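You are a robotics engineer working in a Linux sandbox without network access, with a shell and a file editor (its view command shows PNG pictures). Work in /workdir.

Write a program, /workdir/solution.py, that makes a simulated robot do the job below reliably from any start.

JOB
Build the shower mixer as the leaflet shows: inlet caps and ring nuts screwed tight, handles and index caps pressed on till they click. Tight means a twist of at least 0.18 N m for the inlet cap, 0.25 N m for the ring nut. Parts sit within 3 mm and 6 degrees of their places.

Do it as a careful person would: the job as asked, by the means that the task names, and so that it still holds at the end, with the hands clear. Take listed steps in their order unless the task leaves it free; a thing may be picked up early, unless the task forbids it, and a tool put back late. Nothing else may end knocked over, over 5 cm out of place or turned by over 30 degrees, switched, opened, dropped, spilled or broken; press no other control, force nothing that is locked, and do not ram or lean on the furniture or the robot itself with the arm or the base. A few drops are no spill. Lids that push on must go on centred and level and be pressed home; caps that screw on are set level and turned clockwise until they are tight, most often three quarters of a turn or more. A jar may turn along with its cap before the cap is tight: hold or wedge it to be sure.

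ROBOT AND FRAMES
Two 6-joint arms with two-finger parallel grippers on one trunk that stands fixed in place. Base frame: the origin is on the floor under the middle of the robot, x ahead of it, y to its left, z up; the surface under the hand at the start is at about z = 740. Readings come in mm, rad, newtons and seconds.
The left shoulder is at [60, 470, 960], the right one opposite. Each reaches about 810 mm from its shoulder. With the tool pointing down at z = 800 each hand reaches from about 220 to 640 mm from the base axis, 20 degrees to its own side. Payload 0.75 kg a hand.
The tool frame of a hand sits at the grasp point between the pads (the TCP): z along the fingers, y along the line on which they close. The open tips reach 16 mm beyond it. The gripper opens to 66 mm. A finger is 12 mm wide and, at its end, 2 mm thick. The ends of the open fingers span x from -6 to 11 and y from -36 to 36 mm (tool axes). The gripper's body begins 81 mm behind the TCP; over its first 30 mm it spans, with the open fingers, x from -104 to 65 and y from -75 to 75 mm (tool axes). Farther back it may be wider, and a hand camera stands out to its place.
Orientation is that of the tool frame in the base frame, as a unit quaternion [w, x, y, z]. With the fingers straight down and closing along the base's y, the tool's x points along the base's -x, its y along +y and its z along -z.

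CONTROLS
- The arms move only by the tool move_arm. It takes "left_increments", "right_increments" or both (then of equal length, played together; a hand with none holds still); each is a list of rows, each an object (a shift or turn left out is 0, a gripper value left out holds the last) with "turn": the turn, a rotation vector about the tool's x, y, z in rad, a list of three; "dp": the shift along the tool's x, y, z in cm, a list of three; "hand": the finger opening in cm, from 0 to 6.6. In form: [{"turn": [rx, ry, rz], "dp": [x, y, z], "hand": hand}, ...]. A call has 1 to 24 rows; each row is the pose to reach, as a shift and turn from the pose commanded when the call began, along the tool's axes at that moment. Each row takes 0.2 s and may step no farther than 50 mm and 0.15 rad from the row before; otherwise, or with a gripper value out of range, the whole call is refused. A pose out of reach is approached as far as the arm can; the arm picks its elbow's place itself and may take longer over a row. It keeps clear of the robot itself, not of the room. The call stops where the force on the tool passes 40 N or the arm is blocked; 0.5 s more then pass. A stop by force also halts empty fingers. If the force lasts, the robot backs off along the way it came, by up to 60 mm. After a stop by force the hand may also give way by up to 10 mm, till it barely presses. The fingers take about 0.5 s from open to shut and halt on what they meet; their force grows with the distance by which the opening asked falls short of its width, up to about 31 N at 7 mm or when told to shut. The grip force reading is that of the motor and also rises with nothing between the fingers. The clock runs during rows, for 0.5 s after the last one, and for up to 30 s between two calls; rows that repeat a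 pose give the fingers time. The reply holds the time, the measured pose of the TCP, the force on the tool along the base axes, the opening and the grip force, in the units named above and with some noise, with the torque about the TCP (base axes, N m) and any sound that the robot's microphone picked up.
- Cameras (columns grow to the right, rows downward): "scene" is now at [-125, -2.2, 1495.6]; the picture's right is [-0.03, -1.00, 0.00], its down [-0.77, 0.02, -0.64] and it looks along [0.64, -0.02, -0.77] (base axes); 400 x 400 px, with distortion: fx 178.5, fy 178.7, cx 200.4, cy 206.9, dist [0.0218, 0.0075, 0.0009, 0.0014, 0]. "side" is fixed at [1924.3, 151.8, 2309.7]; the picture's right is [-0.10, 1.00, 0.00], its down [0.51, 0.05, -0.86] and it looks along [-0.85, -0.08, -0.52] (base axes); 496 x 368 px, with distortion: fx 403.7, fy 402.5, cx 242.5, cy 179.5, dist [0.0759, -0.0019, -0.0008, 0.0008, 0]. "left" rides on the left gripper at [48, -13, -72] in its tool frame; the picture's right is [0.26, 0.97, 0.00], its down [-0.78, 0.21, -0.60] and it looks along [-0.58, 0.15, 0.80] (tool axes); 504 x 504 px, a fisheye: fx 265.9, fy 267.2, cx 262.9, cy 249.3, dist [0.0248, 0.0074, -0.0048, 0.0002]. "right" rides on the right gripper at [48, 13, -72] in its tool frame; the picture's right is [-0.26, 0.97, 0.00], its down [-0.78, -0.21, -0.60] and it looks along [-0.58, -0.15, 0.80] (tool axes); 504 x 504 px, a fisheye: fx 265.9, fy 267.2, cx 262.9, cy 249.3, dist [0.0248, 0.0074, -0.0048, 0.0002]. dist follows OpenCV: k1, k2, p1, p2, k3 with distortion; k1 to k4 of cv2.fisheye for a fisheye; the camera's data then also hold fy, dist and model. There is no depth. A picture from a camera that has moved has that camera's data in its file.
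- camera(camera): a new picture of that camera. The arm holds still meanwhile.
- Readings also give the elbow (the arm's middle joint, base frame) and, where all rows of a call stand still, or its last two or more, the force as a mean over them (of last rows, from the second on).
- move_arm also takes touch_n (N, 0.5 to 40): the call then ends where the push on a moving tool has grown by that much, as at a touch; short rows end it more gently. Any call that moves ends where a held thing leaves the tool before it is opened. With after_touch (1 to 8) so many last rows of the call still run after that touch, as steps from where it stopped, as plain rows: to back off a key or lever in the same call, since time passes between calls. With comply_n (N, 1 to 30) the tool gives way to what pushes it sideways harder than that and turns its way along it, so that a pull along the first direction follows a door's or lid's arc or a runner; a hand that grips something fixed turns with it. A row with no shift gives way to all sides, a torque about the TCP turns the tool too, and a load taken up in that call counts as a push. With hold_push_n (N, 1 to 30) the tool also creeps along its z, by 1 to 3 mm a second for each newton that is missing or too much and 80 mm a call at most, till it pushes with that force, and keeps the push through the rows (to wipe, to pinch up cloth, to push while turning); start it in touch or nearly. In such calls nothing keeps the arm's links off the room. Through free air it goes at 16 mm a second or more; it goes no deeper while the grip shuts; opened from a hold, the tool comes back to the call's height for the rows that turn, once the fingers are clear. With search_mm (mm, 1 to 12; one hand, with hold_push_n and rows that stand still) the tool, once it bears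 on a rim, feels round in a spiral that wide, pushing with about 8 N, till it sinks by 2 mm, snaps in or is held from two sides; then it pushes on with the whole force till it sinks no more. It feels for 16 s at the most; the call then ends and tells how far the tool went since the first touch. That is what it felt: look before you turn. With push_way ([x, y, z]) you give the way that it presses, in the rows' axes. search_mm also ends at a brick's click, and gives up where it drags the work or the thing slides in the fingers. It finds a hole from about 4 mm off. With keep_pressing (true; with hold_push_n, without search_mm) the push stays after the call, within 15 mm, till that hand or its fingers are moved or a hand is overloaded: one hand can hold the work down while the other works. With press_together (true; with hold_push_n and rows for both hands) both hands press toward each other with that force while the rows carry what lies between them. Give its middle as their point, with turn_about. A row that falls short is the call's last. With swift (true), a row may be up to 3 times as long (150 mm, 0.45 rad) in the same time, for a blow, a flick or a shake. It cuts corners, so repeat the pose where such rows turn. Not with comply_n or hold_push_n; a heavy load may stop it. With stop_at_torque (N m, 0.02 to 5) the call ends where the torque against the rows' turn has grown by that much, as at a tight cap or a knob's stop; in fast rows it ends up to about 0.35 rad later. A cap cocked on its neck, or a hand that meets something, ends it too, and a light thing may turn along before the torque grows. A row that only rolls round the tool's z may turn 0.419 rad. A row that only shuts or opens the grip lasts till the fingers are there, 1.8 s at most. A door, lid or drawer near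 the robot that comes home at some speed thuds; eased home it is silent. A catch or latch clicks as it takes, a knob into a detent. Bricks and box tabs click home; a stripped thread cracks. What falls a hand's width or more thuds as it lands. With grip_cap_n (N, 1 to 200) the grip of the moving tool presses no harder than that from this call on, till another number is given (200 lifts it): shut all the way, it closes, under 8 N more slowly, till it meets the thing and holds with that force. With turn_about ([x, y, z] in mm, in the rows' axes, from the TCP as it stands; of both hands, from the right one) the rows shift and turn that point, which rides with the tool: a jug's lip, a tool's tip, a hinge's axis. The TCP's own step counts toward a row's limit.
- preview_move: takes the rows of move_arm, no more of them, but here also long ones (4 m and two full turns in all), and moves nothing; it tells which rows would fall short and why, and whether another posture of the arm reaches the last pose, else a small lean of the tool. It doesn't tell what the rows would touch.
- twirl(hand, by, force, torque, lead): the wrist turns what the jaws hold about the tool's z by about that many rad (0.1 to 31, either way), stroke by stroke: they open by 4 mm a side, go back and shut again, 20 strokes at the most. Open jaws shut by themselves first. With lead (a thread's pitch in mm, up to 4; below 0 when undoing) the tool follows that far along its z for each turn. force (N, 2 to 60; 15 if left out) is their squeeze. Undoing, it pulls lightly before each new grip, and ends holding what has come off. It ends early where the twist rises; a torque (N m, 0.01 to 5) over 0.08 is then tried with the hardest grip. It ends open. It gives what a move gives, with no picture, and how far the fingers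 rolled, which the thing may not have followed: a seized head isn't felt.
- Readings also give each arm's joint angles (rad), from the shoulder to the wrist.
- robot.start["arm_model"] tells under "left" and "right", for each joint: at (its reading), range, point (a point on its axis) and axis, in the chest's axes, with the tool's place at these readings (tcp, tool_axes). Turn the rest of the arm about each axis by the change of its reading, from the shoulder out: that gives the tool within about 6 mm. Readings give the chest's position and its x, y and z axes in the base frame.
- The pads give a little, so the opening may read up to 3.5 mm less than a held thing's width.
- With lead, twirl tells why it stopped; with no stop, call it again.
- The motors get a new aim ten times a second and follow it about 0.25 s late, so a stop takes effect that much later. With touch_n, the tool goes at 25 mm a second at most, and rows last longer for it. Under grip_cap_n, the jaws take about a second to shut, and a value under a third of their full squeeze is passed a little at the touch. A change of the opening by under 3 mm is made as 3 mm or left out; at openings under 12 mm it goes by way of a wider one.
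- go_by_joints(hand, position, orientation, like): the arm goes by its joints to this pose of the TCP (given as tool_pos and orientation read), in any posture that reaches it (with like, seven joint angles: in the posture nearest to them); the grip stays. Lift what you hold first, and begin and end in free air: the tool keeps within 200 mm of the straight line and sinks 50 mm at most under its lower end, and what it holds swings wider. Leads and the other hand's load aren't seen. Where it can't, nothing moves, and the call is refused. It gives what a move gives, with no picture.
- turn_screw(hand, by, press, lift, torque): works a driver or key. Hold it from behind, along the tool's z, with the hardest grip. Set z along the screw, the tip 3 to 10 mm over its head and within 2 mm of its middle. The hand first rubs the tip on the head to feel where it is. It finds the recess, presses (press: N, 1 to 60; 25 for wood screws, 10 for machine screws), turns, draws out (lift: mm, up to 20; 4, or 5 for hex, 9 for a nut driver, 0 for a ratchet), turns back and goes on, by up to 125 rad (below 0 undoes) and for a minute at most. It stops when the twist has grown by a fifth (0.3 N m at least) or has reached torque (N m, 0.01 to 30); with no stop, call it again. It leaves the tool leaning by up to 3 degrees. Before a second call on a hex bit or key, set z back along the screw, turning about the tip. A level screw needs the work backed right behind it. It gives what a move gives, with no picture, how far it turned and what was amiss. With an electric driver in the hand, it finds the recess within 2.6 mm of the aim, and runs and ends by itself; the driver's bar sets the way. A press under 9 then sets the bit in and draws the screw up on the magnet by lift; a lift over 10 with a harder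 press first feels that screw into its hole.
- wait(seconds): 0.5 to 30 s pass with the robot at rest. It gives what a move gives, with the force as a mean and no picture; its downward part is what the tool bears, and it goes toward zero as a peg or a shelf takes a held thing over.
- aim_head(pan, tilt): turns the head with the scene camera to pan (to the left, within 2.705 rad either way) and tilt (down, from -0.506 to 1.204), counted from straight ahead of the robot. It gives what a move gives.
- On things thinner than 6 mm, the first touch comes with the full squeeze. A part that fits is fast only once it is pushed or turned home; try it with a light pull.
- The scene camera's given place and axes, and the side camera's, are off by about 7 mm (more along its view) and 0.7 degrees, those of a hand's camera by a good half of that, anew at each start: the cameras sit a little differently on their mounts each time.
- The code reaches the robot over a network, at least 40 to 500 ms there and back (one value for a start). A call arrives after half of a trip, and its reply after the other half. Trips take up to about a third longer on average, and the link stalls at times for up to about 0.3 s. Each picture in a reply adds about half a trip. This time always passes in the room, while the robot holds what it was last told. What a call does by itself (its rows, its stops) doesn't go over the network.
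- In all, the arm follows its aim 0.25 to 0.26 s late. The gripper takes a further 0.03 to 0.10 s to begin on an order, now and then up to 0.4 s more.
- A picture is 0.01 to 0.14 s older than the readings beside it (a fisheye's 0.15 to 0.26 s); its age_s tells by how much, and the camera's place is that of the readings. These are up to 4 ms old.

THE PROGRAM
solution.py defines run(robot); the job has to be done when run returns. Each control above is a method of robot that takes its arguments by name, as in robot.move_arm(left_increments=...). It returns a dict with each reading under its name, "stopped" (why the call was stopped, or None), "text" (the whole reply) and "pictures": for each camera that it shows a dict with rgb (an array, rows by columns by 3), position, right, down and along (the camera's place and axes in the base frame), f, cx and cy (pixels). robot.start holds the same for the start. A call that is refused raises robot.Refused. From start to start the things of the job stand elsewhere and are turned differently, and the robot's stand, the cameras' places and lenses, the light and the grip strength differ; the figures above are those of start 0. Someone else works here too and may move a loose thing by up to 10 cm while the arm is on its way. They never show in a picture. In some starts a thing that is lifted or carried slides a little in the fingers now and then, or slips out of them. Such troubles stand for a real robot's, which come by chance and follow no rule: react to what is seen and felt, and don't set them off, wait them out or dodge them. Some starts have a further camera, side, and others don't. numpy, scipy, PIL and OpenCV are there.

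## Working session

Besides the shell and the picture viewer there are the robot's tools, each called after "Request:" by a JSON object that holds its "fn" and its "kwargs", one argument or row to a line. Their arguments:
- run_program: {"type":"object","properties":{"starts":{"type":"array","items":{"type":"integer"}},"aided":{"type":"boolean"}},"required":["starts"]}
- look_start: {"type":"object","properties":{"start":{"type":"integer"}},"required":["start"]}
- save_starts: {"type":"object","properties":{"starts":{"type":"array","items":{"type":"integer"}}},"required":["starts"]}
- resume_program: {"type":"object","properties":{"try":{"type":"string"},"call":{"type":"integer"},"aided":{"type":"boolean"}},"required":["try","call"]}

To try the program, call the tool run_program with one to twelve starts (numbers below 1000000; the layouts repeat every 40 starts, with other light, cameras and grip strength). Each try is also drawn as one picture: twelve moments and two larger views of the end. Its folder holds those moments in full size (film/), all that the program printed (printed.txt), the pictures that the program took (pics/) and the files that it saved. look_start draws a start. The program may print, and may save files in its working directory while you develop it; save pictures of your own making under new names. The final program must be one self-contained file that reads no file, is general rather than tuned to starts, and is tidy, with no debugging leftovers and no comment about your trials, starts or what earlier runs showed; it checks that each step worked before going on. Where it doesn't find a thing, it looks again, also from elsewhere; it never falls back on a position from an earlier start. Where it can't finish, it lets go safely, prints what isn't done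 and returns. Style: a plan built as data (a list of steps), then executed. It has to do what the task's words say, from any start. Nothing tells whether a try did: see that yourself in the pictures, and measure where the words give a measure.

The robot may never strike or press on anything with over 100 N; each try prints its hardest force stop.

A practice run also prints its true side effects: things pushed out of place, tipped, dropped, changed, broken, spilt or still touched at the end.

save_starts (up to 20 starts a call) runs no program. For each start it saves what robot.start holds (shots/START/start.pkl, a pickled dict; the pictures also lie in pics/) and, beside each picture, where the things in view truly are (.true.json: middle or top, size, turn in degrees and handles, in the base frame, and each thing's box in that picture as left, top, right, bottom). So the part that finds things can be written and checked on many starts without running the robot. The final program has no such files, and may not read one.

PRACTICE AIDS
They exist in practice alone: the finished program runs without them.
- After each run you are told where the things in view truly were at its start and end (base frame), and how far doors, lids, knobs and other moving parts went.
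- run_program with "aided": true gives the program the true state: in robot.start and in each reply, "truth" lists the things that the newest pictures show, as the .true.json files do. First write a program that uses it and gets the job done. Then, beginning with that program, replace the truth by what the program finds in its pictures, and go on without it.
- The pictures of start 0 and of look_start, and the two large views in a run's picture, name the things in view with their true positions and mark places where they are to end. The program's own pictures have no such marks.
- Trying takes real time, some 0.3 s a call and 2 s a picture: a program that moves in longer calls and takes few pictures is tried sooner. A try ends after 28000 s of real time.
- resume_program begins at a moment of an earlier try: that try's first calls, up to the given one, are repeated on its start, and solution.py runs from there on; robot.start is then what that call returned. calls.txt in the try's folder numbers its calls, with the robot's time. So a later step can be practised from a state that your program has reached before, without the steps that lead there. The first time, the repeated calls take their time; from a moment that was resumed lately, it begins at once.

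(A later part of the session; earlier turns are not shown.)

```bash
cd /workdir; cat src/e_arm.py
```

```text
# ---------------------------------------------------------------- arms

JOINTS = [0, 1, 3, 4, 5, 6]
UNROLLED = np.array([1, 1, 1, 1, 1, 0])
ASTRAY = np.array([15, 45, 35, 18, 25, 25]) / 1000
DOWN = np.diag([-1.0, 1.0, -1.0])
OPEN = 66.0
REACH = 550.0
TIPS = np.array([3.1, 0.0, 16.0])


class Trouble(Exception):
    """Something did not go as it should; the message says what."""


class Chain:
    """The kinematics of one arm as its motors read."""

    def __init__(self, start, side):
        model = start["arm_model"][side]
        chest = pose(nearest_rotation(np.array(start["chest axes"]).T), start["chest position"])
        self.rest = np.array(model["at"])[JOINTS]
        self.low, self.high = (np.array(model["range"])[JOINTS] + [0.04, -0.04]).T
        self.points = apply(chest, np.array(model["point"])[JOINTS])
        self.axes = unit(np.array(model["axis"])[JOINTS] @ chest[:3, :3].T)
        self.tool = chest @ pose(nearest_rotation(np.array(model["tool_axes"]).T), model["tcp"])

    def forward(self, q):
        """The tool's pose, and its shift and turn along the base axes for each joint."""
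        T, axes, points = np.eye(4), [], []
        for axis, point, angle in zip(self.axes, self.points, q - self.rest):
            axes.append(T[:3, :3] @ axis)
            points.append(apply(T, point))
            R = rot(axis * angle)
            T = T @ pose(R, point - R @ point)
        T = T @ self.tool
        return T, np.vstack([np.cross(axes, T[:3, 3] - points).T, np.array(axes).T])

    def solve(self, goal, q):
        """The joint angles near q that reach a pose, or None."""
        weight = np.repeat([1, 200], 3)
        for _ in range(50):
            T, J = self.forward(q)
            miss, J = between(T, goal) * weight, J * weight[:, None]
            if np.abs(miss).max() < 0.01:
                return q
            step = np.linalg.solve(J.T @ J + 4 * np.eye(6), J.T @ miss)
            q = q + step * min(1, 0.3 / np.abs(step).max())
            q = np.r_[np.clip(q, self.low, self.high)[:5], wrap(q[5])]
        return None


def between(a, b):
    """The shift and turn from pose a to pose b along the base axes."""
    return np.r_[b[:3, 3] - a[:3, 3], rotvec(b[:3, :3] @ a[:3, :3].T)]


class Arm:
    """One arm with its hand and camera.

    The motors' readings are off by an angle at each joint. A Kalman filter learns these angles, the
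    height and lean of the arm's mount and the body's place from pictures of the body; all poses
    that go in and out are true ones. Friction makes each joint trail its aim, which is made up for."""

    def __init__(self, robot, side):
        self.robot, self.side = robot, side
        self.way = 1 if side == "left" else -1
        self.chain = Chain(robot.start, side)
        self.shoulder = self.chain.points[1]
        self.state = np.zeros(12)
        self.doubt = np.diag(np.array([.01, .025, .025, .06, .035, .06, 3, .004, .004, 100, 100, 1]) ** 2)
        self.trail = np.array([[-2, -42, -11, -2, -4, -2], [2, -4, 3, 2, 3, 2]]) / 1000
        self.heading = np.ones(6, int)
        self.clicked, self.adrift = False, True
        self.take(robot.start)
        self.aim = self.q.copy()
        self.commanded = self.chain.forward(self.aim)[0]
        self.mount = inv(self.commanded) @ View(robot.start["pictures"][side]).given
        self.white = None

    # readings

    def take(self, reply):
        self.stopped = reply.get("stopped")
        self.clicked |= bool(re.search("heard:.*(snap|click)", reply.get("text", "")))
        self.gap = reply[self.side + "_finger_gap"]
        self.force = np.array(reply[self.side + "_force"], float)
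        self.moment = np.array(reply[self.side + "_moment"], float)
        q = np.array(reply[self.side + "_joint angles"])[JOINTS]
        read = pose(quat_matrix(reply[self.side + "_orientation"]), reply[self.side + "_tool_pos"])
        T, J = self.chain.forward(q)
        weight = np.repeat([0.08, 0.001], 3) ** -2.0
        self.q = q + np.linalg.solve(J.T * weight @ J + np.eye(6) / 0.0007 ** 2, J.T * weight @ between(T, read))

    @staticmethod
    def footing(state):
        return pose(None, (400, 0, TABLE + state[6])) @ pose(rot([*state[7:9], 0])) @ pose(None, (-400, 0, -TABLE))

    def place(self, q, state=None):
        state = self.state if state is None else state
        return self.footing(state) @ self.chain.forward(q + state[:6])[0]

    @property
    def tool(self):
        return self.place(self.q)

    def joints_for(self, T, near=None):
        offsets = self.state[:6]
        q = self.chain.solve(inv(self.footing(self.state)) @ T, (self.q if near is None else near) + offsets)
        if q is None or (q - offsets < self.chain.low - 0.03).any() or (q - offsets > self.chain.high + 0.03).any():
            return None
        return q - offsets

    def bearing(self, p):
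        return math.atan2(p[1] - self.shoulder[1], p[0] - self.shoulder[0])

    def stretch(self, T):
        """How far the wrist is from the shoulder with the tool at this pose."""
        return norm(apply(T, (0, 0, -200)) - self.shoulder)

    def over(self, p, swing=0.0, back=0.0, reach=REACH, lean=0.0):
        """The tool pointing at a point from this far back, swung round from the arm's own bearing and
        leaning about its closing axis no more than its reach asks for."""
        upright = pose(rot(EZ * (self.bearing(p) + swing)) @ DOWN, p)
        for angle in np.arange(lean, 1.0, 0.02):
            T = upright @ pose(rot(-EY * angle * np.sign(math.cos(swing)))) @ pose(None, -EZ * back)
            if self.stretch(T) < reach:
                break
        return T

    # motion

    def play(self, aims, hand=None, **options):
        """One call of move_arm through these joint aims; hand is one opening or one for each aim."""
        back = inv(self.commanded)
        poses = [self.chain.forward(q)[0] for q in aims]
        rows = [{"dp": (d[:3] / 10).tolist(), "turn": d[3:].tolist()} for d in (twist(back @ T) for T in poses)]
        if hand is not None:
            for row, gap in zip(rows, np.broadcast_to(hand, len(rows))):
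                row["hand"] = float(np.clip(gap, 0, OPEN)) / 10
        return self.send(rows, aims[-1], **options)

    def send(self, rows, aim, **options):
        self.take(self.robot.move_arm(**{self.side + "_increments": rows}, **options))
        self.adrift |= bool(self.stopped)
        self.aim = (self.q if self.stopped else aim).copy()
        self.commanded = self.chain.forward(self.aim)[0]
        return not self.stopped

    def roll_to(self, angle):
        """Turn the last joint alone to an angle."""
        while abs(angle - self.aim[5]) > 0.01:
            by = np.clip(angle - self.aim[5], -2.9, 2.9)
            n = math.ceil(abs(by) / 0.4)
            self.heading[5] = by > 0
            if not self.send([{"turn": [0, 0, -by * (k + 1) / n]} for k in range(n)], self.aim + by * (1 - UNROLLED)):
                raise Trouble(f"the {self.side} wrist was stopped: {self.stopped}")

    def resync(self):
        """At first and after a stop the commanded pose is not known; a move by joints, in free air, sets it."""
        if not self.adrift:
            return
        aim = self.q + self.trail.mean(0)
        T = self.chain.forward(aim)[0]
        quaternion = Rotation.from_matrix(T[:3, :3]).as_quat()[[3, 0, 1, 2]]
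        with suppress(self.robot.Refused):
            self.take(self.robot.go_by_joints(hand=self.side, position=T[:3, 3].tolist(),
                                              orientation=quaternion.tolist(), like=np.insert(aim, 2, 0).tolist()))
            self.aim, self.commanded, self.adrift = aim, T, bool(self.stopped)

    def ahead(self, q, change):
        """The aim that brings the joints to q when they come there by this change."""
        self.heading = np.where(np.abs(change) > 2e-4, change > 0, self.heading).astype(int)
        return q + self.trail[self.heading, range(6)]

    def route(self, goals, step, turn):
        """Joint angles along straight lines through the goals, or None where they are out of reach."""
        path = [self.q]
        for goal in goals:
            start, end = path[-1], self.joints_for(goal, path[-1])
            if end is None:
                return None
            T = self.place(start * UNROLLED)
            d = between(T, self.place(end * UNROLLED))
            n = max(1, math.ceil(max(norm(d[:3]) / step, (norm(d[3:]) + abs(end[5] - start[5])) / turn)))
            for k in np.arange(1, n + 1) / n:
                q = self.joints_for(pose(rot(d[3:] * k) @ T[:3, :3], T[:3, 3] + d[:3] * k), path[-1] * UNROLLED)
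                if q is None:
                    return None
                path.append(np.r_[q[:5], start[5] + k * (end[5] - start[5])])
        return path

    def follow(self, path, hand=None, rest=2, **options):
        """Go along a path of joint angles; tells whether its end was reached without a stop."""
        aims = [self.aim]
        for a, b in zip(path, path[1:]):
            aim = self.ahead(b, b - a)
            d = between(self.chain.forward(aims[-1])[0], self.chain.forward(aim)[0])
            n = math.ceil(max(norm(d[:3]) / 45, norm(d[3:]) / 0.14, 1e-6))
            aims += list(np.linspace(aims[-1], aim, n + 1)[1:])
        aims = aims[1:] + aims[-1:] * rest
        calls = np.array_split(aims, math.ceil(len(aims) / 22))
        return all(self.play(rows, hand, **options) for rows in calls)

    def push(self, *goals, step=3.0, turn=0.12, hand=None):
        """Move through the goals in straight lines; the tool may bear on something."""
        path = self.route(goals, step, turn)
        if path is None:
            raise Trouble(f"the {self.side} arm cannot reach {goals[-1][:3, 3].round()}")
        if not self.follow(path, hand):
            raise Trouble(f"the {self.side} arm was stopped: {self.stopped}")
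        return path

    def go(self, *goals, step=25.0, hand=None):
        """Move through free air. Joints that end far from their aim tell that the commanded pose is not
        the one reckoned with, as after a row that fell short."""
        path = self.push(*goals, step=step, hand=hand)
        if (np.abs(self.aim - self.q - self.trail.mean(0)) > ASTRAY).any():
            log('   astray', (self.aim - self.q - self.trail.mean(0)) * 1000)  # DEV
            self.adrift = True
            self.resync()
            self.push(goals[-1], step=step)
        else:
            self.learn_trail(path[max(len(path) - 3, 0)])

    def learn_trail(self, before):
        """Learn how far the joints trail from those that have just come from these angles."""
        for j in np.flatnonzero((self.q - before) * (2 * self.heading - 1) > 0.003):
            way = self.heading[j]
            news = np.clip(self.aim[j] - self.q[j] - self.trail[way, j], -0.01, 0.01)
            self.trail[:, j] += news * np.where([way == 0, way == 1], 0.35, 0.15)
        self.trail += np.outer([-0.5, 0.5], np.maximum(0.002 - (self.trail[1] - self.trail[0]), 0))

    def settle(self, goal, across=0.9, along=1.2, tilt=0.02, spin=0.06, point=(0, 0, 16), tries=12):
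        """Creep till a point of the tool is where the goal pose has it; returns what is left over."""
        stuck = np.zeros(6)
        scale = np.array([across, across, along, tilt, tilt, spin])
        for left in range(tries, -1, -1):
            T, J = self.chain.forward(self.q + self.state[:6])
            J[:3] += np.cross(J[3:].T, T[:3, :3] @ point).T
            miss = between(self.tool @ pose(None, point), goal @ pose(None, point))
            worst = max(norm(miss[:2]) / across, abs(miss[2]) / along, norm(miss[3:5]) / tilt, abs(miss[5]) / spin)
            if worst < 1 + 0.1 * max(0, tries - left - 4) or not left:
                log('      settle', tries - left, miss[:3], miss[3:] * 1000)  # DEV
                return miss
            A, b = J / scale[:, None], miss / scale
            step = self.fewest_joints(A, b)
            before, way = self.q, (step > 0).astype(int)
            turned = (way != self.heading) & (step != 0)
            stuck[turned] = 0
            aim = np.where(turned, self.q + 0.75 * self.trail[way, range(6)] + 0.25 * self.trail[1 - way, range(6)],
                           self.aim) + step + np.sign(step) * stuck
            self.heading = np.where(step != 0, way, self.heading)
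            if not self.play([(self.aim + aim) / 2, aim]):
                raise Trouble(f"the {self.side} arm was stopped: {self.stopped}")
            stuck = np.where(np.abs(self.q - before) < 0.3 * np.abs(step), stuck + 0.001, 0)

    @staticmethod
    def fewest_joints(A, b):
        """The joint step that best makes up a miss, given that each joint that moves adds scatter."""
        best = (np.inf, None)
        for code in range(1, 64):
            used = [j for j in range(6) if code >> j & 1]
            step = np.zeros(6)
            step[used] = np.linalg.solve(A[:, used].T @ A[:, used], A[:, used].T @ b)
            cost = ((b - A @ step) ** 2).sum() + (A[:, used] ** 2).sum() * 0.0012 ** 2
            best = min(best, (cost, step), key=lambda pair: pair[0])
        return best[1]

    def shut(self):
        self.play([self.aim] * 4, 0)

    def release(self, gap):
        """Stop pushing or pulling, then open the fingers."""
        easy = self.q + self.trail.mean(0)
        self.play(list(np.linspace(self.aim, easy, 4)[1:]))
        self.play([self.aim] * 2, gap)

    # camera

    def look(self):
        """A picture with the fingers masked and the camera's true pose."""
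        view = View(self.robot.camera(camera=self.side)["pictures"][self.side], self.white)
        view.q, view.gap = self.q, self.gap
        view.pose = self.tool @ self.mount
        view.bare = view.blind.copy()
        view.blind |= finger_mask(view, self.mount, self.gap)
        return view

    def find_fingers(self, view):
        """Learn how the camera sits on the hand from where the open fingers show."""
        masked, view.blind = view.blind, view.bare
        fit = view.fit(finger_shape(view.gap, self.mount[:3, 3]), inv(self.mount), loose(5, 0.007),
                       (12, 10, 8, 6, 4, 3, 2, 1.2, 0.8))
        view.blind = masked
        if fit.support < 0.6:
            return False
        self.mount, self.white = inv(fit.pose), view.white
        view.pose = self.place(view.q) @ self.mount
        view.blind = view.bare | finger_mask(view, self.mount, view.gap)
        return True

    def body_seen(self, q, state):
        return inv(self.place(q, state) @ self.mount) @ flat_pose(*state[9:11], TABLE, state[11])

    def forget_body(self, T):
        self.state[9:] = *T[:2, 3], yaw_of(T)
        self.doubt[9:], self.doubt[:, 9:] = 0, 0
        self.doubt[9:, 9:] = np.diag([50.0, 50.0, 0.5]) ** 2

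    def calibrate(self, view, fit):
        """One update of the filter from a fit of the body; returns how surprising it was."""
        noise = np.linalg.inv(fit.info + loose(20, 0.2)) + np.linalg.inv(loose(0.25, 0.0015))
        state, tiny = self.state, np.r_[[1e-5] * 6, 1e-2, 1e-5, 1e-5, 1e-2, 1e-2, 1e-5]
        for _ in range(3):
            miss = twist(inv(fit.pose) @ self.body_seen(view.q, state))
            misses = np.array([twist(inv(fit.pose) @ self.body_seen(view.q, state + d)) for d in np.diag(tiny)])
            H = (misses - miss).T / tiny
            spread = np.linalg.inv(H @ self.doubt @ H.T + noise)
            news = H @ (state - self.state) - miss
            state = self.state + self.doubt @ H.T @ spread @ news
        surprise = float(news @ spread @ news)
        if surprise < 40:
            self.state, self.doubt = state, self.doubt - self.doubt @ H.T @ spread @ H @ self.doubt
            view.pose = self.place(view.q) @ self.mount
        return surprise


class Wrench:
    """A hand that turns a threaded part about the upright axis through a point at its fingertips."""

    def __init__(self, arm, name, point):
        self.arm, self.name, self.point = arm, name, point
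        self.kind, self.heading, self.zero = KINDS[name], arm.bearing(point), 0.0
        self.zero = self.joints(0.0)[5]

    def at(self, wrist, z=0.0):
        """The tool's pose on the axis for an angle of the last joint."""
        return pose(rot(EZ * (self.heading + wrist - self.zero)) @ DOWN, self.point + EZ * z) @ pose(None, -TIPS)

    def joints(self, wrist, z=0.0):
        q = self.arm.joints_for(self.at(wrist, z))
        if q is None:
            raise Trouble(f"the {self.name} cannot be reached from straight above")
        return q

    def come_down(self):
        above = self.at(self.zero, self.kind.height + 8)
        self.arm.go(above, hand=self.kind.width + 16)
        self.arm.settle(above, 2.5, 4, tries=5)

    def grip(self, wrist):
        arm = self.arm
        arm.push(self.at(arm.q[5]), step=5)
        arm.roll_to(wrist + 0.05)
        arm.push(self.at(wrist))
        arm.settle(self.at(wrist))
        arm.shut()
        log('   regrip', arm.gap)  # DEV
        self.centred()

    def ungrip(self):
        self.arm.play([self.arm.aim] * 2, self.kind.width + 16)

    def centred(self):
        """Learn where the axis is from the shut fingers; tells whether the part is still well between them."""
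        if abs(self.arm.gap - self.kind.width + 1) > 3:
            raise Trouble(f"the fingers do not hold the {self.name}")
        tool = self.arm.tool
        along, across = (apply(tool, TIPS) - self.point) @ tool[:3, :2]
        self.point = self.point + 0.4 * across * tool[:3, 1] * [1, 1, 0]
        log('         drift', along, across, self.arm.q[5], self.arm.moment[2], self.arm.gap, self.arm.force)  # DEV
        return abs(along) < 4.5

    def turn(self, start, by, pace, **options):
        """Turn clockwise; tells whether that went without a stop and left the grip sound."""
        wrists = np.linspace(start, start - by, math.ceil(by / pace) + 1)
        through = self.arm.follow([self.joints(wrist, -1.5) for wrist in wrists], **options)
        return self.centred() and through

    def stroke(self):
        """Grip, turn as far as the wrist goes and let go; tells whether the part turned freely."""
        self.grip(2.8)
        free = all(self.turn(start, 0.875, 0.13, rest=0, stop_at_torque=0.12) and self.arm.moment[2] < 0.2
                   for start in 2.8 - 0.875 * np.arange(6))
        self.ungrip()
        return free

    def strain(self):
        """Grip, turn a little and slowly and let go; returns the greatest twist felt."""
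        self.grip(self.zero + 0.2)
        felt = []
        for start in self.zero + 0.2 - 0.075 * np.arange(7):
            sound = self.turn(start, 0.075, 0.02)
            felt.append(self.arm.moment[2])
            if not sound:
                break
        self.ungrip()
        return max(felt)
```

View /workdir/runs/028_start211/film.png

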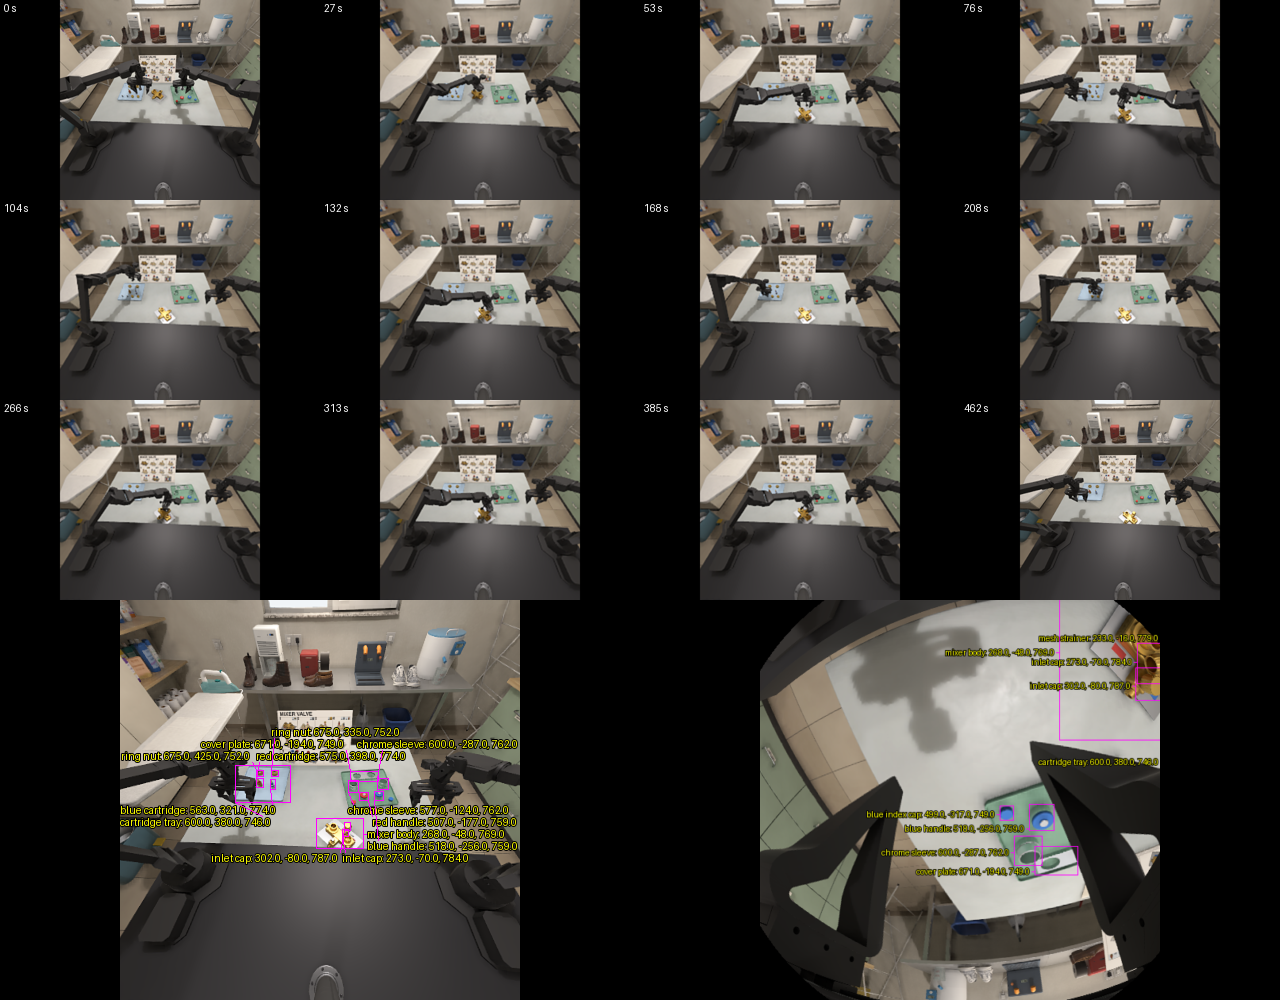

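```bash
cd /workdir; cat dev/build.sh dev/caps.py dev/harness.py dev/t_mate.py dev/t_mate2.py; cat runs/028_start211/printed.txt
```

```text
#!/bin/bash
cd /workdir; cat src/[a-z]_*.py dev/harness.py "$@" > solution.py; python3 -m py_compile solution.py; rm -rf __pycache__
PLAN[3:5] = [Step(Job.put_on, "inlet cap", at) for at in NECKS]; STOP_AFTER = 5


import pickle, time, os
np.set_printoptions(suppress=True, linewidth=250, precision=1)
LOGF = open('log.txt', 'w'); SHOTS = []; TAG = ['']; PLAYS = []; REC = []; RESUME = {}; KNOWN = {}
def log(*a):
    print(REC[0].n if REC else 0, *[round(float(x), 2) if isinstance(x, (float, np.floating)) else x for x in a], file=LOGF, flush=True)
class Rec:
    def __init__(s, robot): s.r = robot; s.start = robot.start; s.Refused = robot.Refused; s.n = 0; s.truth = {}; s.note(robot.start)
    def note(s, r):
        s.last = r; s.clock = r['clock'] if 'clock' in r else s.clock
        seen = {}
        for t in r.get('truth') or []: seen.setdefault(t['name'], []).append(t)
        s.truth.update(seen)
        for name, ts in seen.items():
            if name not in KINDS and name != 'mixer body' and 'tray' not in name: continue
            for t in ts:
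                old = KNOWN.setdefault(name, [])
                if not any(norm(np.array(t['centre']) - c) < 5 for c in old):
                    if len(old) >= (2 if name in ('mesh strainer', 'inlet cap', 'ring nut', 'chrome sleeve') else 1) and (t['foot_top_z'][0] < 750 or name not in KINDS): log('MOVED', name, t['centre'], t['foot_top_z'], 'tilt', t['tilt'], 'from', old[0])
                    if t['foot_top_z'][0] < 750 or name not in KINDS: old.append(np.array(t['centre']))
    def __getattr__(s, name):
        f = getattr(s.r, name)
        def g(**kw):
            s.n += 1; r = f(**kw); s.note(r)
            if name != 'camera':
                extra = [l for l in r['text'].split('\n') if not l.startswith(('clock', 'left', 'right', 'chest', 'head', 'stops so far'))]
                if extra or r['stopped']: log('   CALL', name, {k: v for k, v in kw.items() if k in ('stop_at_torque',)}, '|', ' / '.join(extra)[:200])
            return r
        return g
_look = Arm.look
def _rec_look(self):
    v = _look(self)
    pic = {k: x for k, x in self.robot.last['pictures'][self.side].items() if k != 'rgb'}
    SHOTS.append(dict(pic=pic, truth=self.robot.last.get('truth'), pose=v.pose, gap=v.gap, white=v.white, mount=self.mount, side=self.side, tag=TAG[0], call=self.robot.n, q=v.q, fits=[], built=list(BUILT), body=JOB[0].body.get(self.side)))
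    return v
Arm.look = _rec_look
BUILT = []; JOB = []
def show(name, shape, fit): SHOTS[-1]['fits'].append((name, fit.pose))
_send = Arm.send
def _rec_send(self, rows, aim, **o):
    r = _send(self, rows, aim, **o)
    PLAYS.append(dict(side=self.side, aim=aim.copy(), q=self.q.copy(), F=self.force.copy(), M=self.moment.copy(), J=self.chain.forward(self.q)[1], tool=self.tool, tag=TAG[0], call=self.robot.n, stopped=self.stopped, gap=self.gap, o=o, clock=self.robot.clock, trail=self.trail.copy()))
    return r
Arm.send = _rec_send
def true_pose(t): return flat_pose(t['centre'][0], t['centre'][1], t['foot_top_z'][0], math.radians(t['yaw']))
def truth_of(name): return [(t['centre'], t['yaw']) for t in REC[0].truth.get(name, [])]
def relation(step):
    T = REC[0].truth
    if not step.at or 'mixer body' not in T or step.part not in T: return ''
    B = true_pose(T['mixer body'][0]); p = apply(B, (*step.at, 0))
    t = min(T[step.part], key=lambda t: norm(t['centre'][:2] - p[:2]))
    return f"TRUE off {apply(inv(B), t['centre'])[:2] - step.at} z {np.array(t['foot_top_z']) - 740} tilt {t['tilt']} yaw {t['yaw']} body {B[:2, 3]} {math.degrees(yaw_of(B)):.0f}"
def peek(arm, step):
    if REC[0].truth: arm.look(); log('      peek', relation(step))
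def dev_begin(job, left):
    robot = REC[0]; JOB.append(job)
    if RESUME:
        D = RESUME
        robot.n = D['n']; robot.truth = D['truth']
        for side, a in D['arms'].items():
            arm = job.arms[side]; arm.__dict__.update({k: v for k, v in a.items() if k != 'chain'}); arm.chain.__dict__.update(a['chain'])
        if abs(D['clock'] - robot.clock) > 1:
            for arm in job.arms.values(): arm.take(robot.last); arm.aim = arm.q.copy(); arm.adrift = True
        job.body = D['body']; job.surveyed = D['surveyed']; job.landmarks = D['landmarks']; job.parts = {k: [Sighting(*s) for s in v] for k, v in D['parts'].items()}
        left = PLAN[D['done']:]; job.built = PLAN[1:D['done']]; BUILT[:] = [(s.part, s.at) for s in job.built]
    TAG[0] = left[0].part
    return job, left
def dev_step(job, step, left):
    robot = REC[0]; robot.wait(seconds=0.5); done = len(PLAN) - len(left); BUILT[:] = [(s.part, s.at) for s in job.built]
    D = dict(start={k: v for k, v in robot.start.items() if k != 'truth'}, n=robot.n, truth=robot.truth, clock=robot.clock, done=done, body=job.body, surveyed=job.surveyed, landmarks=job.landmarks, parts={k: [tuple(s) for s in v] for k, v in job.parts.items()},
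             arms={k: {**{a: b for a, b in v.__dict__.items() if a != 'robot'}, 'chain': v.chain.__dict__} for k, v in job.arms.items()})
    pickle.dump(D, open(f'ck_{done}.pkl', 'wb'))
    log('DONE', done, step.part, 't=%.0f' % robot.clock, relation(step))
    TAG[0] = left[0].part if left else 'end'
    if done >= STOP_AFTER: left.clear()
RESUME_FILES = []; STOP_AFTER = 99
_run = run
def run(robot):
    REC.append(Rec(robot))
    if robot.start['clock'] > 0.5:
        RESUME.update(min((pickle.load(open(f, 'rb')) for f in RESUME_FILES), key=lambda D: abs(D['clock'] - robot.start['clock']))); REC[0].start = RESUME['start']
    try: _run(REC[0])
    except Exception:
        import traceback; log(traceback.format_exc()); print(traceback.format_exc()[-400:])
    pickle.dump(PLAYS, open('plays.pkl', 'wb')); pickle.dump(SHOTS, open('shots.pkl', 'wb'))
import sys,re,glob,numpy as np
np.set_printoptions(suppress=True,linewidth=200,precision=1)
part=sys.argv[1]
def vec(s):return np.array(s.split(),float)
for f in sorted(sum((glob.glob(f'/workdir/runs/{a}*/log.txt') for a in sys.argv[2:]),[])):
    L=open(f).read().split('\n');cur=[];settle=None
    for i,l in enumerate(L):
        w=l.split()
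        if len(w)<3: continue
        if w[1]=='mate' and 'q34' in l:
            a=re.findall(r'\[(.*?)\]',l);b=re.findall(r'\[(.*?)\]',L[i+1]) if 'mate' in L[i+1] else ['0 0 0','0 0 0']
            s=re.findall(r'\[(.*?)\]',L[i-1])
            after=next((x for x in L[i+1:i+12] if ' height ' in x),'')
            m=re.search(r'TRUE off (\[.*?\]) z (\[.*?\]) tilt (\d+)',after)
            cur.append((w[0],vec(s[0]),vec(a[0]),vec(a[1]),vec(b[0]),vec(b[1]),m.groups() if m else None))
        if w[1] in('DONE',) or 'Not done' in l or i==len(L)-2:
            if part in l or (i==len(L)-2):
                side=-1 if part in('sleeve','plate','handle','index') else 1
                d=np.array([240,-460*side]);d=d/np.hypot(*d);n=np.array([-d[1],d[0]])
                pr=lambda v:np.array([v[:2]@d,v[:2]@n,v[2]])
                for c in cur: print(f.split('/')[3][:3],f.split('/')[3][9:],c[0],'miss',pr(c[1]),'s1',pr(c[2]),'F',pr(c[3]).round(),'s2',pr(c[4]),'F',pr(c[5]).round(),c[6])
            cur=[]
import sys,re,glob,numpy as np,collections
np.set_printoptions(suppress=True,linewidth=200,precision=1)
def vec(s):return np.array(s.split(),float)
D=collections.defaultdict(list)
for f in sorted(sum((glob.glob(f'/workdir/runs/{a}*/log.txt') for a in sys.argv[1:]),[])):
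    L=open(f).read().split('\n');cur=[]
    for i,l in enumerate(L):
        w=l.split()
        if len(w)<3: continue
        if w[1]=='mate' and 'q34' in l and 'mate' in L[i+1]:
            a=re.findall(r'\[(.*?)\]',l);b=re.findall(r'\[(.*?)\]',L[i+1]); sw=float(w[-1])
            cur.append((vec(a[0]),vec(a[1]),vec(b[0]),vec(b[1]),sw))
        if w[1]=='DONE':
            name=re.search(r'DONE \d+ (.*?) t=',l).group(1).replace('red ','').replace('blue ','')
            side=-1 if name in('chrome sleeve','cover plate','handle','index cap') else 1
            for c in cur:
                h=np.arctan2(-460*side,240)+c[4]
                d=np.array([np.cos(h),np.sin(h)])
                if name in('mesh strainer','cartridge'): d=-d
                if name=='cover plate':
                    d=np.array([-d[1],d[0]]); d*=np.sign(d@[240,460])
                D[name].append([c[0][:2]@d,c[2][:2]@d-c[0][:2]@d,c[0][2],c[2][2],c[1][2],c[3][2]])
            cur=[]
for n,v in D.items():
    v=np.array(v);print(n,len(v))
    for k,t in enumerate(('s1','s2-s1','z1','z2','Fz1','Fz2')): print('   ',t,np.percentile(v[:,k],[0,5,25,50,75,95,100]))
inlet cap: the inlet cap sits too high
inlet cap: the fingers do not get down beside the inlet cap
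inlet cap: the left arm was stopped: stopped in row 2 (left hand): the force on the tool passed its limit at 40 N (the readings are from after the stop); the commanded pose is now the measured one
inlet cap: the fingers do not hold the inlet cap
inlet cap: the fingers do not hold the inlet cap
inlet cap: the inlet cap cannot be reached from straight above
Not done: inlet cap, inlet cap, red cartridge, blue cartridge, ring nut, ring nut, chrome sleeve, chrome sleeve, cover plate, red handle, blue handle, red index cap, blue index cap
```

```bash
cd /workdir; dev/build.sh dev/caps.py
```

```text
(no output)
```

Request:
{"fn": "run_program", "kwargs": {
  "starts": [211,239],
  "aided": true
}}

```text
start 211: the program ran to its end; ended at 288 s after 177 calls; force stops 0; side effects: none; picture: runs/029_start211/film.png
truly, at the start (base frame, mm): mixer body middle [549.0, 86.0, 769.0], turned 50.0 degrees; red cartridge middle [575.0, 398.0, 774.0], turned -38.0 degrees; chrome sleeve middle [577.0, -124.0, 762.0], turned -82.0 degrees; blue cartridge middle [563.0, 321.0, 774.0], turned -112.0 degrees; chrome sleeve middle [600.0, -287.0, 762.0], turned -82.0 degrees; cover plate middle [671.0, -194.0, 749.0], turned -82.0 degrees; inlet cap middle [515.0, 355.0, 754.0], turned -90.0 degrees; ring nut middle [675.0, 425.0, 752.0], turned -90.0 degrees; red handle middle [507.0, -177.0, 759.0], turned -82.0 degrees; red index cap middle [471.0, -123.0, 749.0], turned -82.0 degrees; inlet cap middle [515.0, 293.0, 754.0], turned -90.0 degrees; ring nut middle [675.0, 335.0, 752.0], turned -90.0 degrees; blue handle middle [518.0, -256.0, 759.0], turned -82.0 degrees; blue index cap middle [499.0, -317.0, 749.0], turned -82.0 degrees; trim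 tray middle [584.0, -206.0, 746.0], turned -82.0 degrees
truly, at the end (base frame, mm): mixer body middle [302.0, 2.0, 769.0], turned 35.0 degrees; red cartridge middle [575.0, 398.0, 774.0], turned -38.0 degrees; chrome sleeve middle [577.0, -124.0, 762.0], turned -82.0 degrees; blue cartridge middle [563.0, 321.0, 774.0], turned -112.0 degrees; chrome sleeve middle [600.0, -287.0, 762.0], turned -82.0 degrees; cover plate middle [671.0, -194.0, 749.0], turned -82.0 degrees; inlet cap middle [275.0, 41.0, 788.0], turned -140.0 degrees; ring nut middle [675.0, 425.0, 752.0], turned -90.0 degrees; red handle middle [507.0, -177.0, 759.0], turned -82.0 degrees; red index cap middle [471.0, -123.0, 749.0], turned -82.0 degrees; inlet cap middle [329.0, -36.0, 788.0], turned -135.0 degrees; ring nut middle [675.0, 335.0, 752.0], turned -90.0 degrees; blue handle middle [518.0, -256.0, 759.0], turned -82.0 degrees; blue index cap middle [499.0, -317.0, 749.0], turned -82.0 degrees; cartridge tray middle [600.0, 380.0, 746.0], turned -90.0 degrees; trim tray middle [584.0, -206.0, 746.0], turned -82.0 degrees
The mixer is built.

start 239: the program ran to its end; ended at 303 s after 188 calls; force stops 0; side effects: none; picture: runs/029_start239/film.png
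truly, at the start (base frame, mm): mixer body middle [513.0, 85.0, 769.0], turned -138.0 degrees; mesh strainer middle [510.0, 464.0, 755.0], turned -97.0 degrees; red cartridge middle [558.0, 402.0, 774.0], turned 156.0 degrees; chrome sleeve middle [581.0, -142.0, 762.0], turned -91.0 degrees; mesh strainer middle [503.0, 409.0, 755.0], turned -97.0 degrees; blue cartridge middle [609.0, 367.0, 774.0], turned 156.0 degrees; chrome sleeve middle [576.0, -306.0, 762.0], turned -91.0 degrees; cover plate middle [661.0, -226.0, 749.0], turned -91.0 degrees; inlet cap middle [497.0, 355.0, 754.0], turned -97.0 degrees; ring nut middle [664.0, 405.0, 752.0], turned -97.0 degrees; red handle middle [503.0, -182.0, 759.0], turned -91.0 degrees; red index cap middle [476.0, -123.0, 749.0], turned -91.0 degrees; inlet cap middle [489.0, 293.0, 754.0], turned -97.0 degrees; ring nut middle [653.0, 316.0, 752.0], turned -97.0 degrees; blue handle middle [501.0, -262.0, 759.0], turned -91.0 degrees; blue index cap middle [471.0, -319.0, 749.0], turned -91.0 degrees
truly, at the end (base frame, mm): mixer body middle [295.0, 2.0, 769.0], turned -144.0 degrees; mesh strainer middle [267.0, 40.0, 779.0], turned -169.0 degrees; red cartridge middle [558.0, 402.0, 774.0], turned 156.0 degrees; chrome sleeve middle [581.0, -142.0, 762.0], turned -91.0 degrees; blue cartridge middle [609.0, 367.0, 774.0], turned 156.0 degrees; chrome sleeve middle [576.0, -306.0, 762.0], turned -91.0 degrees; cover plate middle [661.0, -226.0, 749.0], turned -91.0 degrees; inlet cap middle [267.0, 40.0, 788.0], turned 170.0 degrees; ring nut middle [664.0, 405.0, 752.0], turned -97.0 degrees; red handle middle [503.0, -182.0, 759.0], turned -91.0 degrees; red index cap middle [476.0, -123.0, 749.0],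 turned -91.0 degrees; inlet cap middle [322.0, -37.0, 788.0], turned -140.0 degrees; ring nut middle [653.0, 316.0, 752.0], turned -97.0 degrees; blue handle middle [501.0, -262.0, 759.0], turned -91.0 degrees; blue index cap middle [471.0, -319.0, 749.0], turned -91.0 degrees; trim tray middle [574.0, -224.0, 746.0], turned -91.0 degrees
inlet cap: the left arm was stopped: stopped in row 5 (left hand): the held thing left the tool; the commanded pose is now the measured one
The mixer is built.
```

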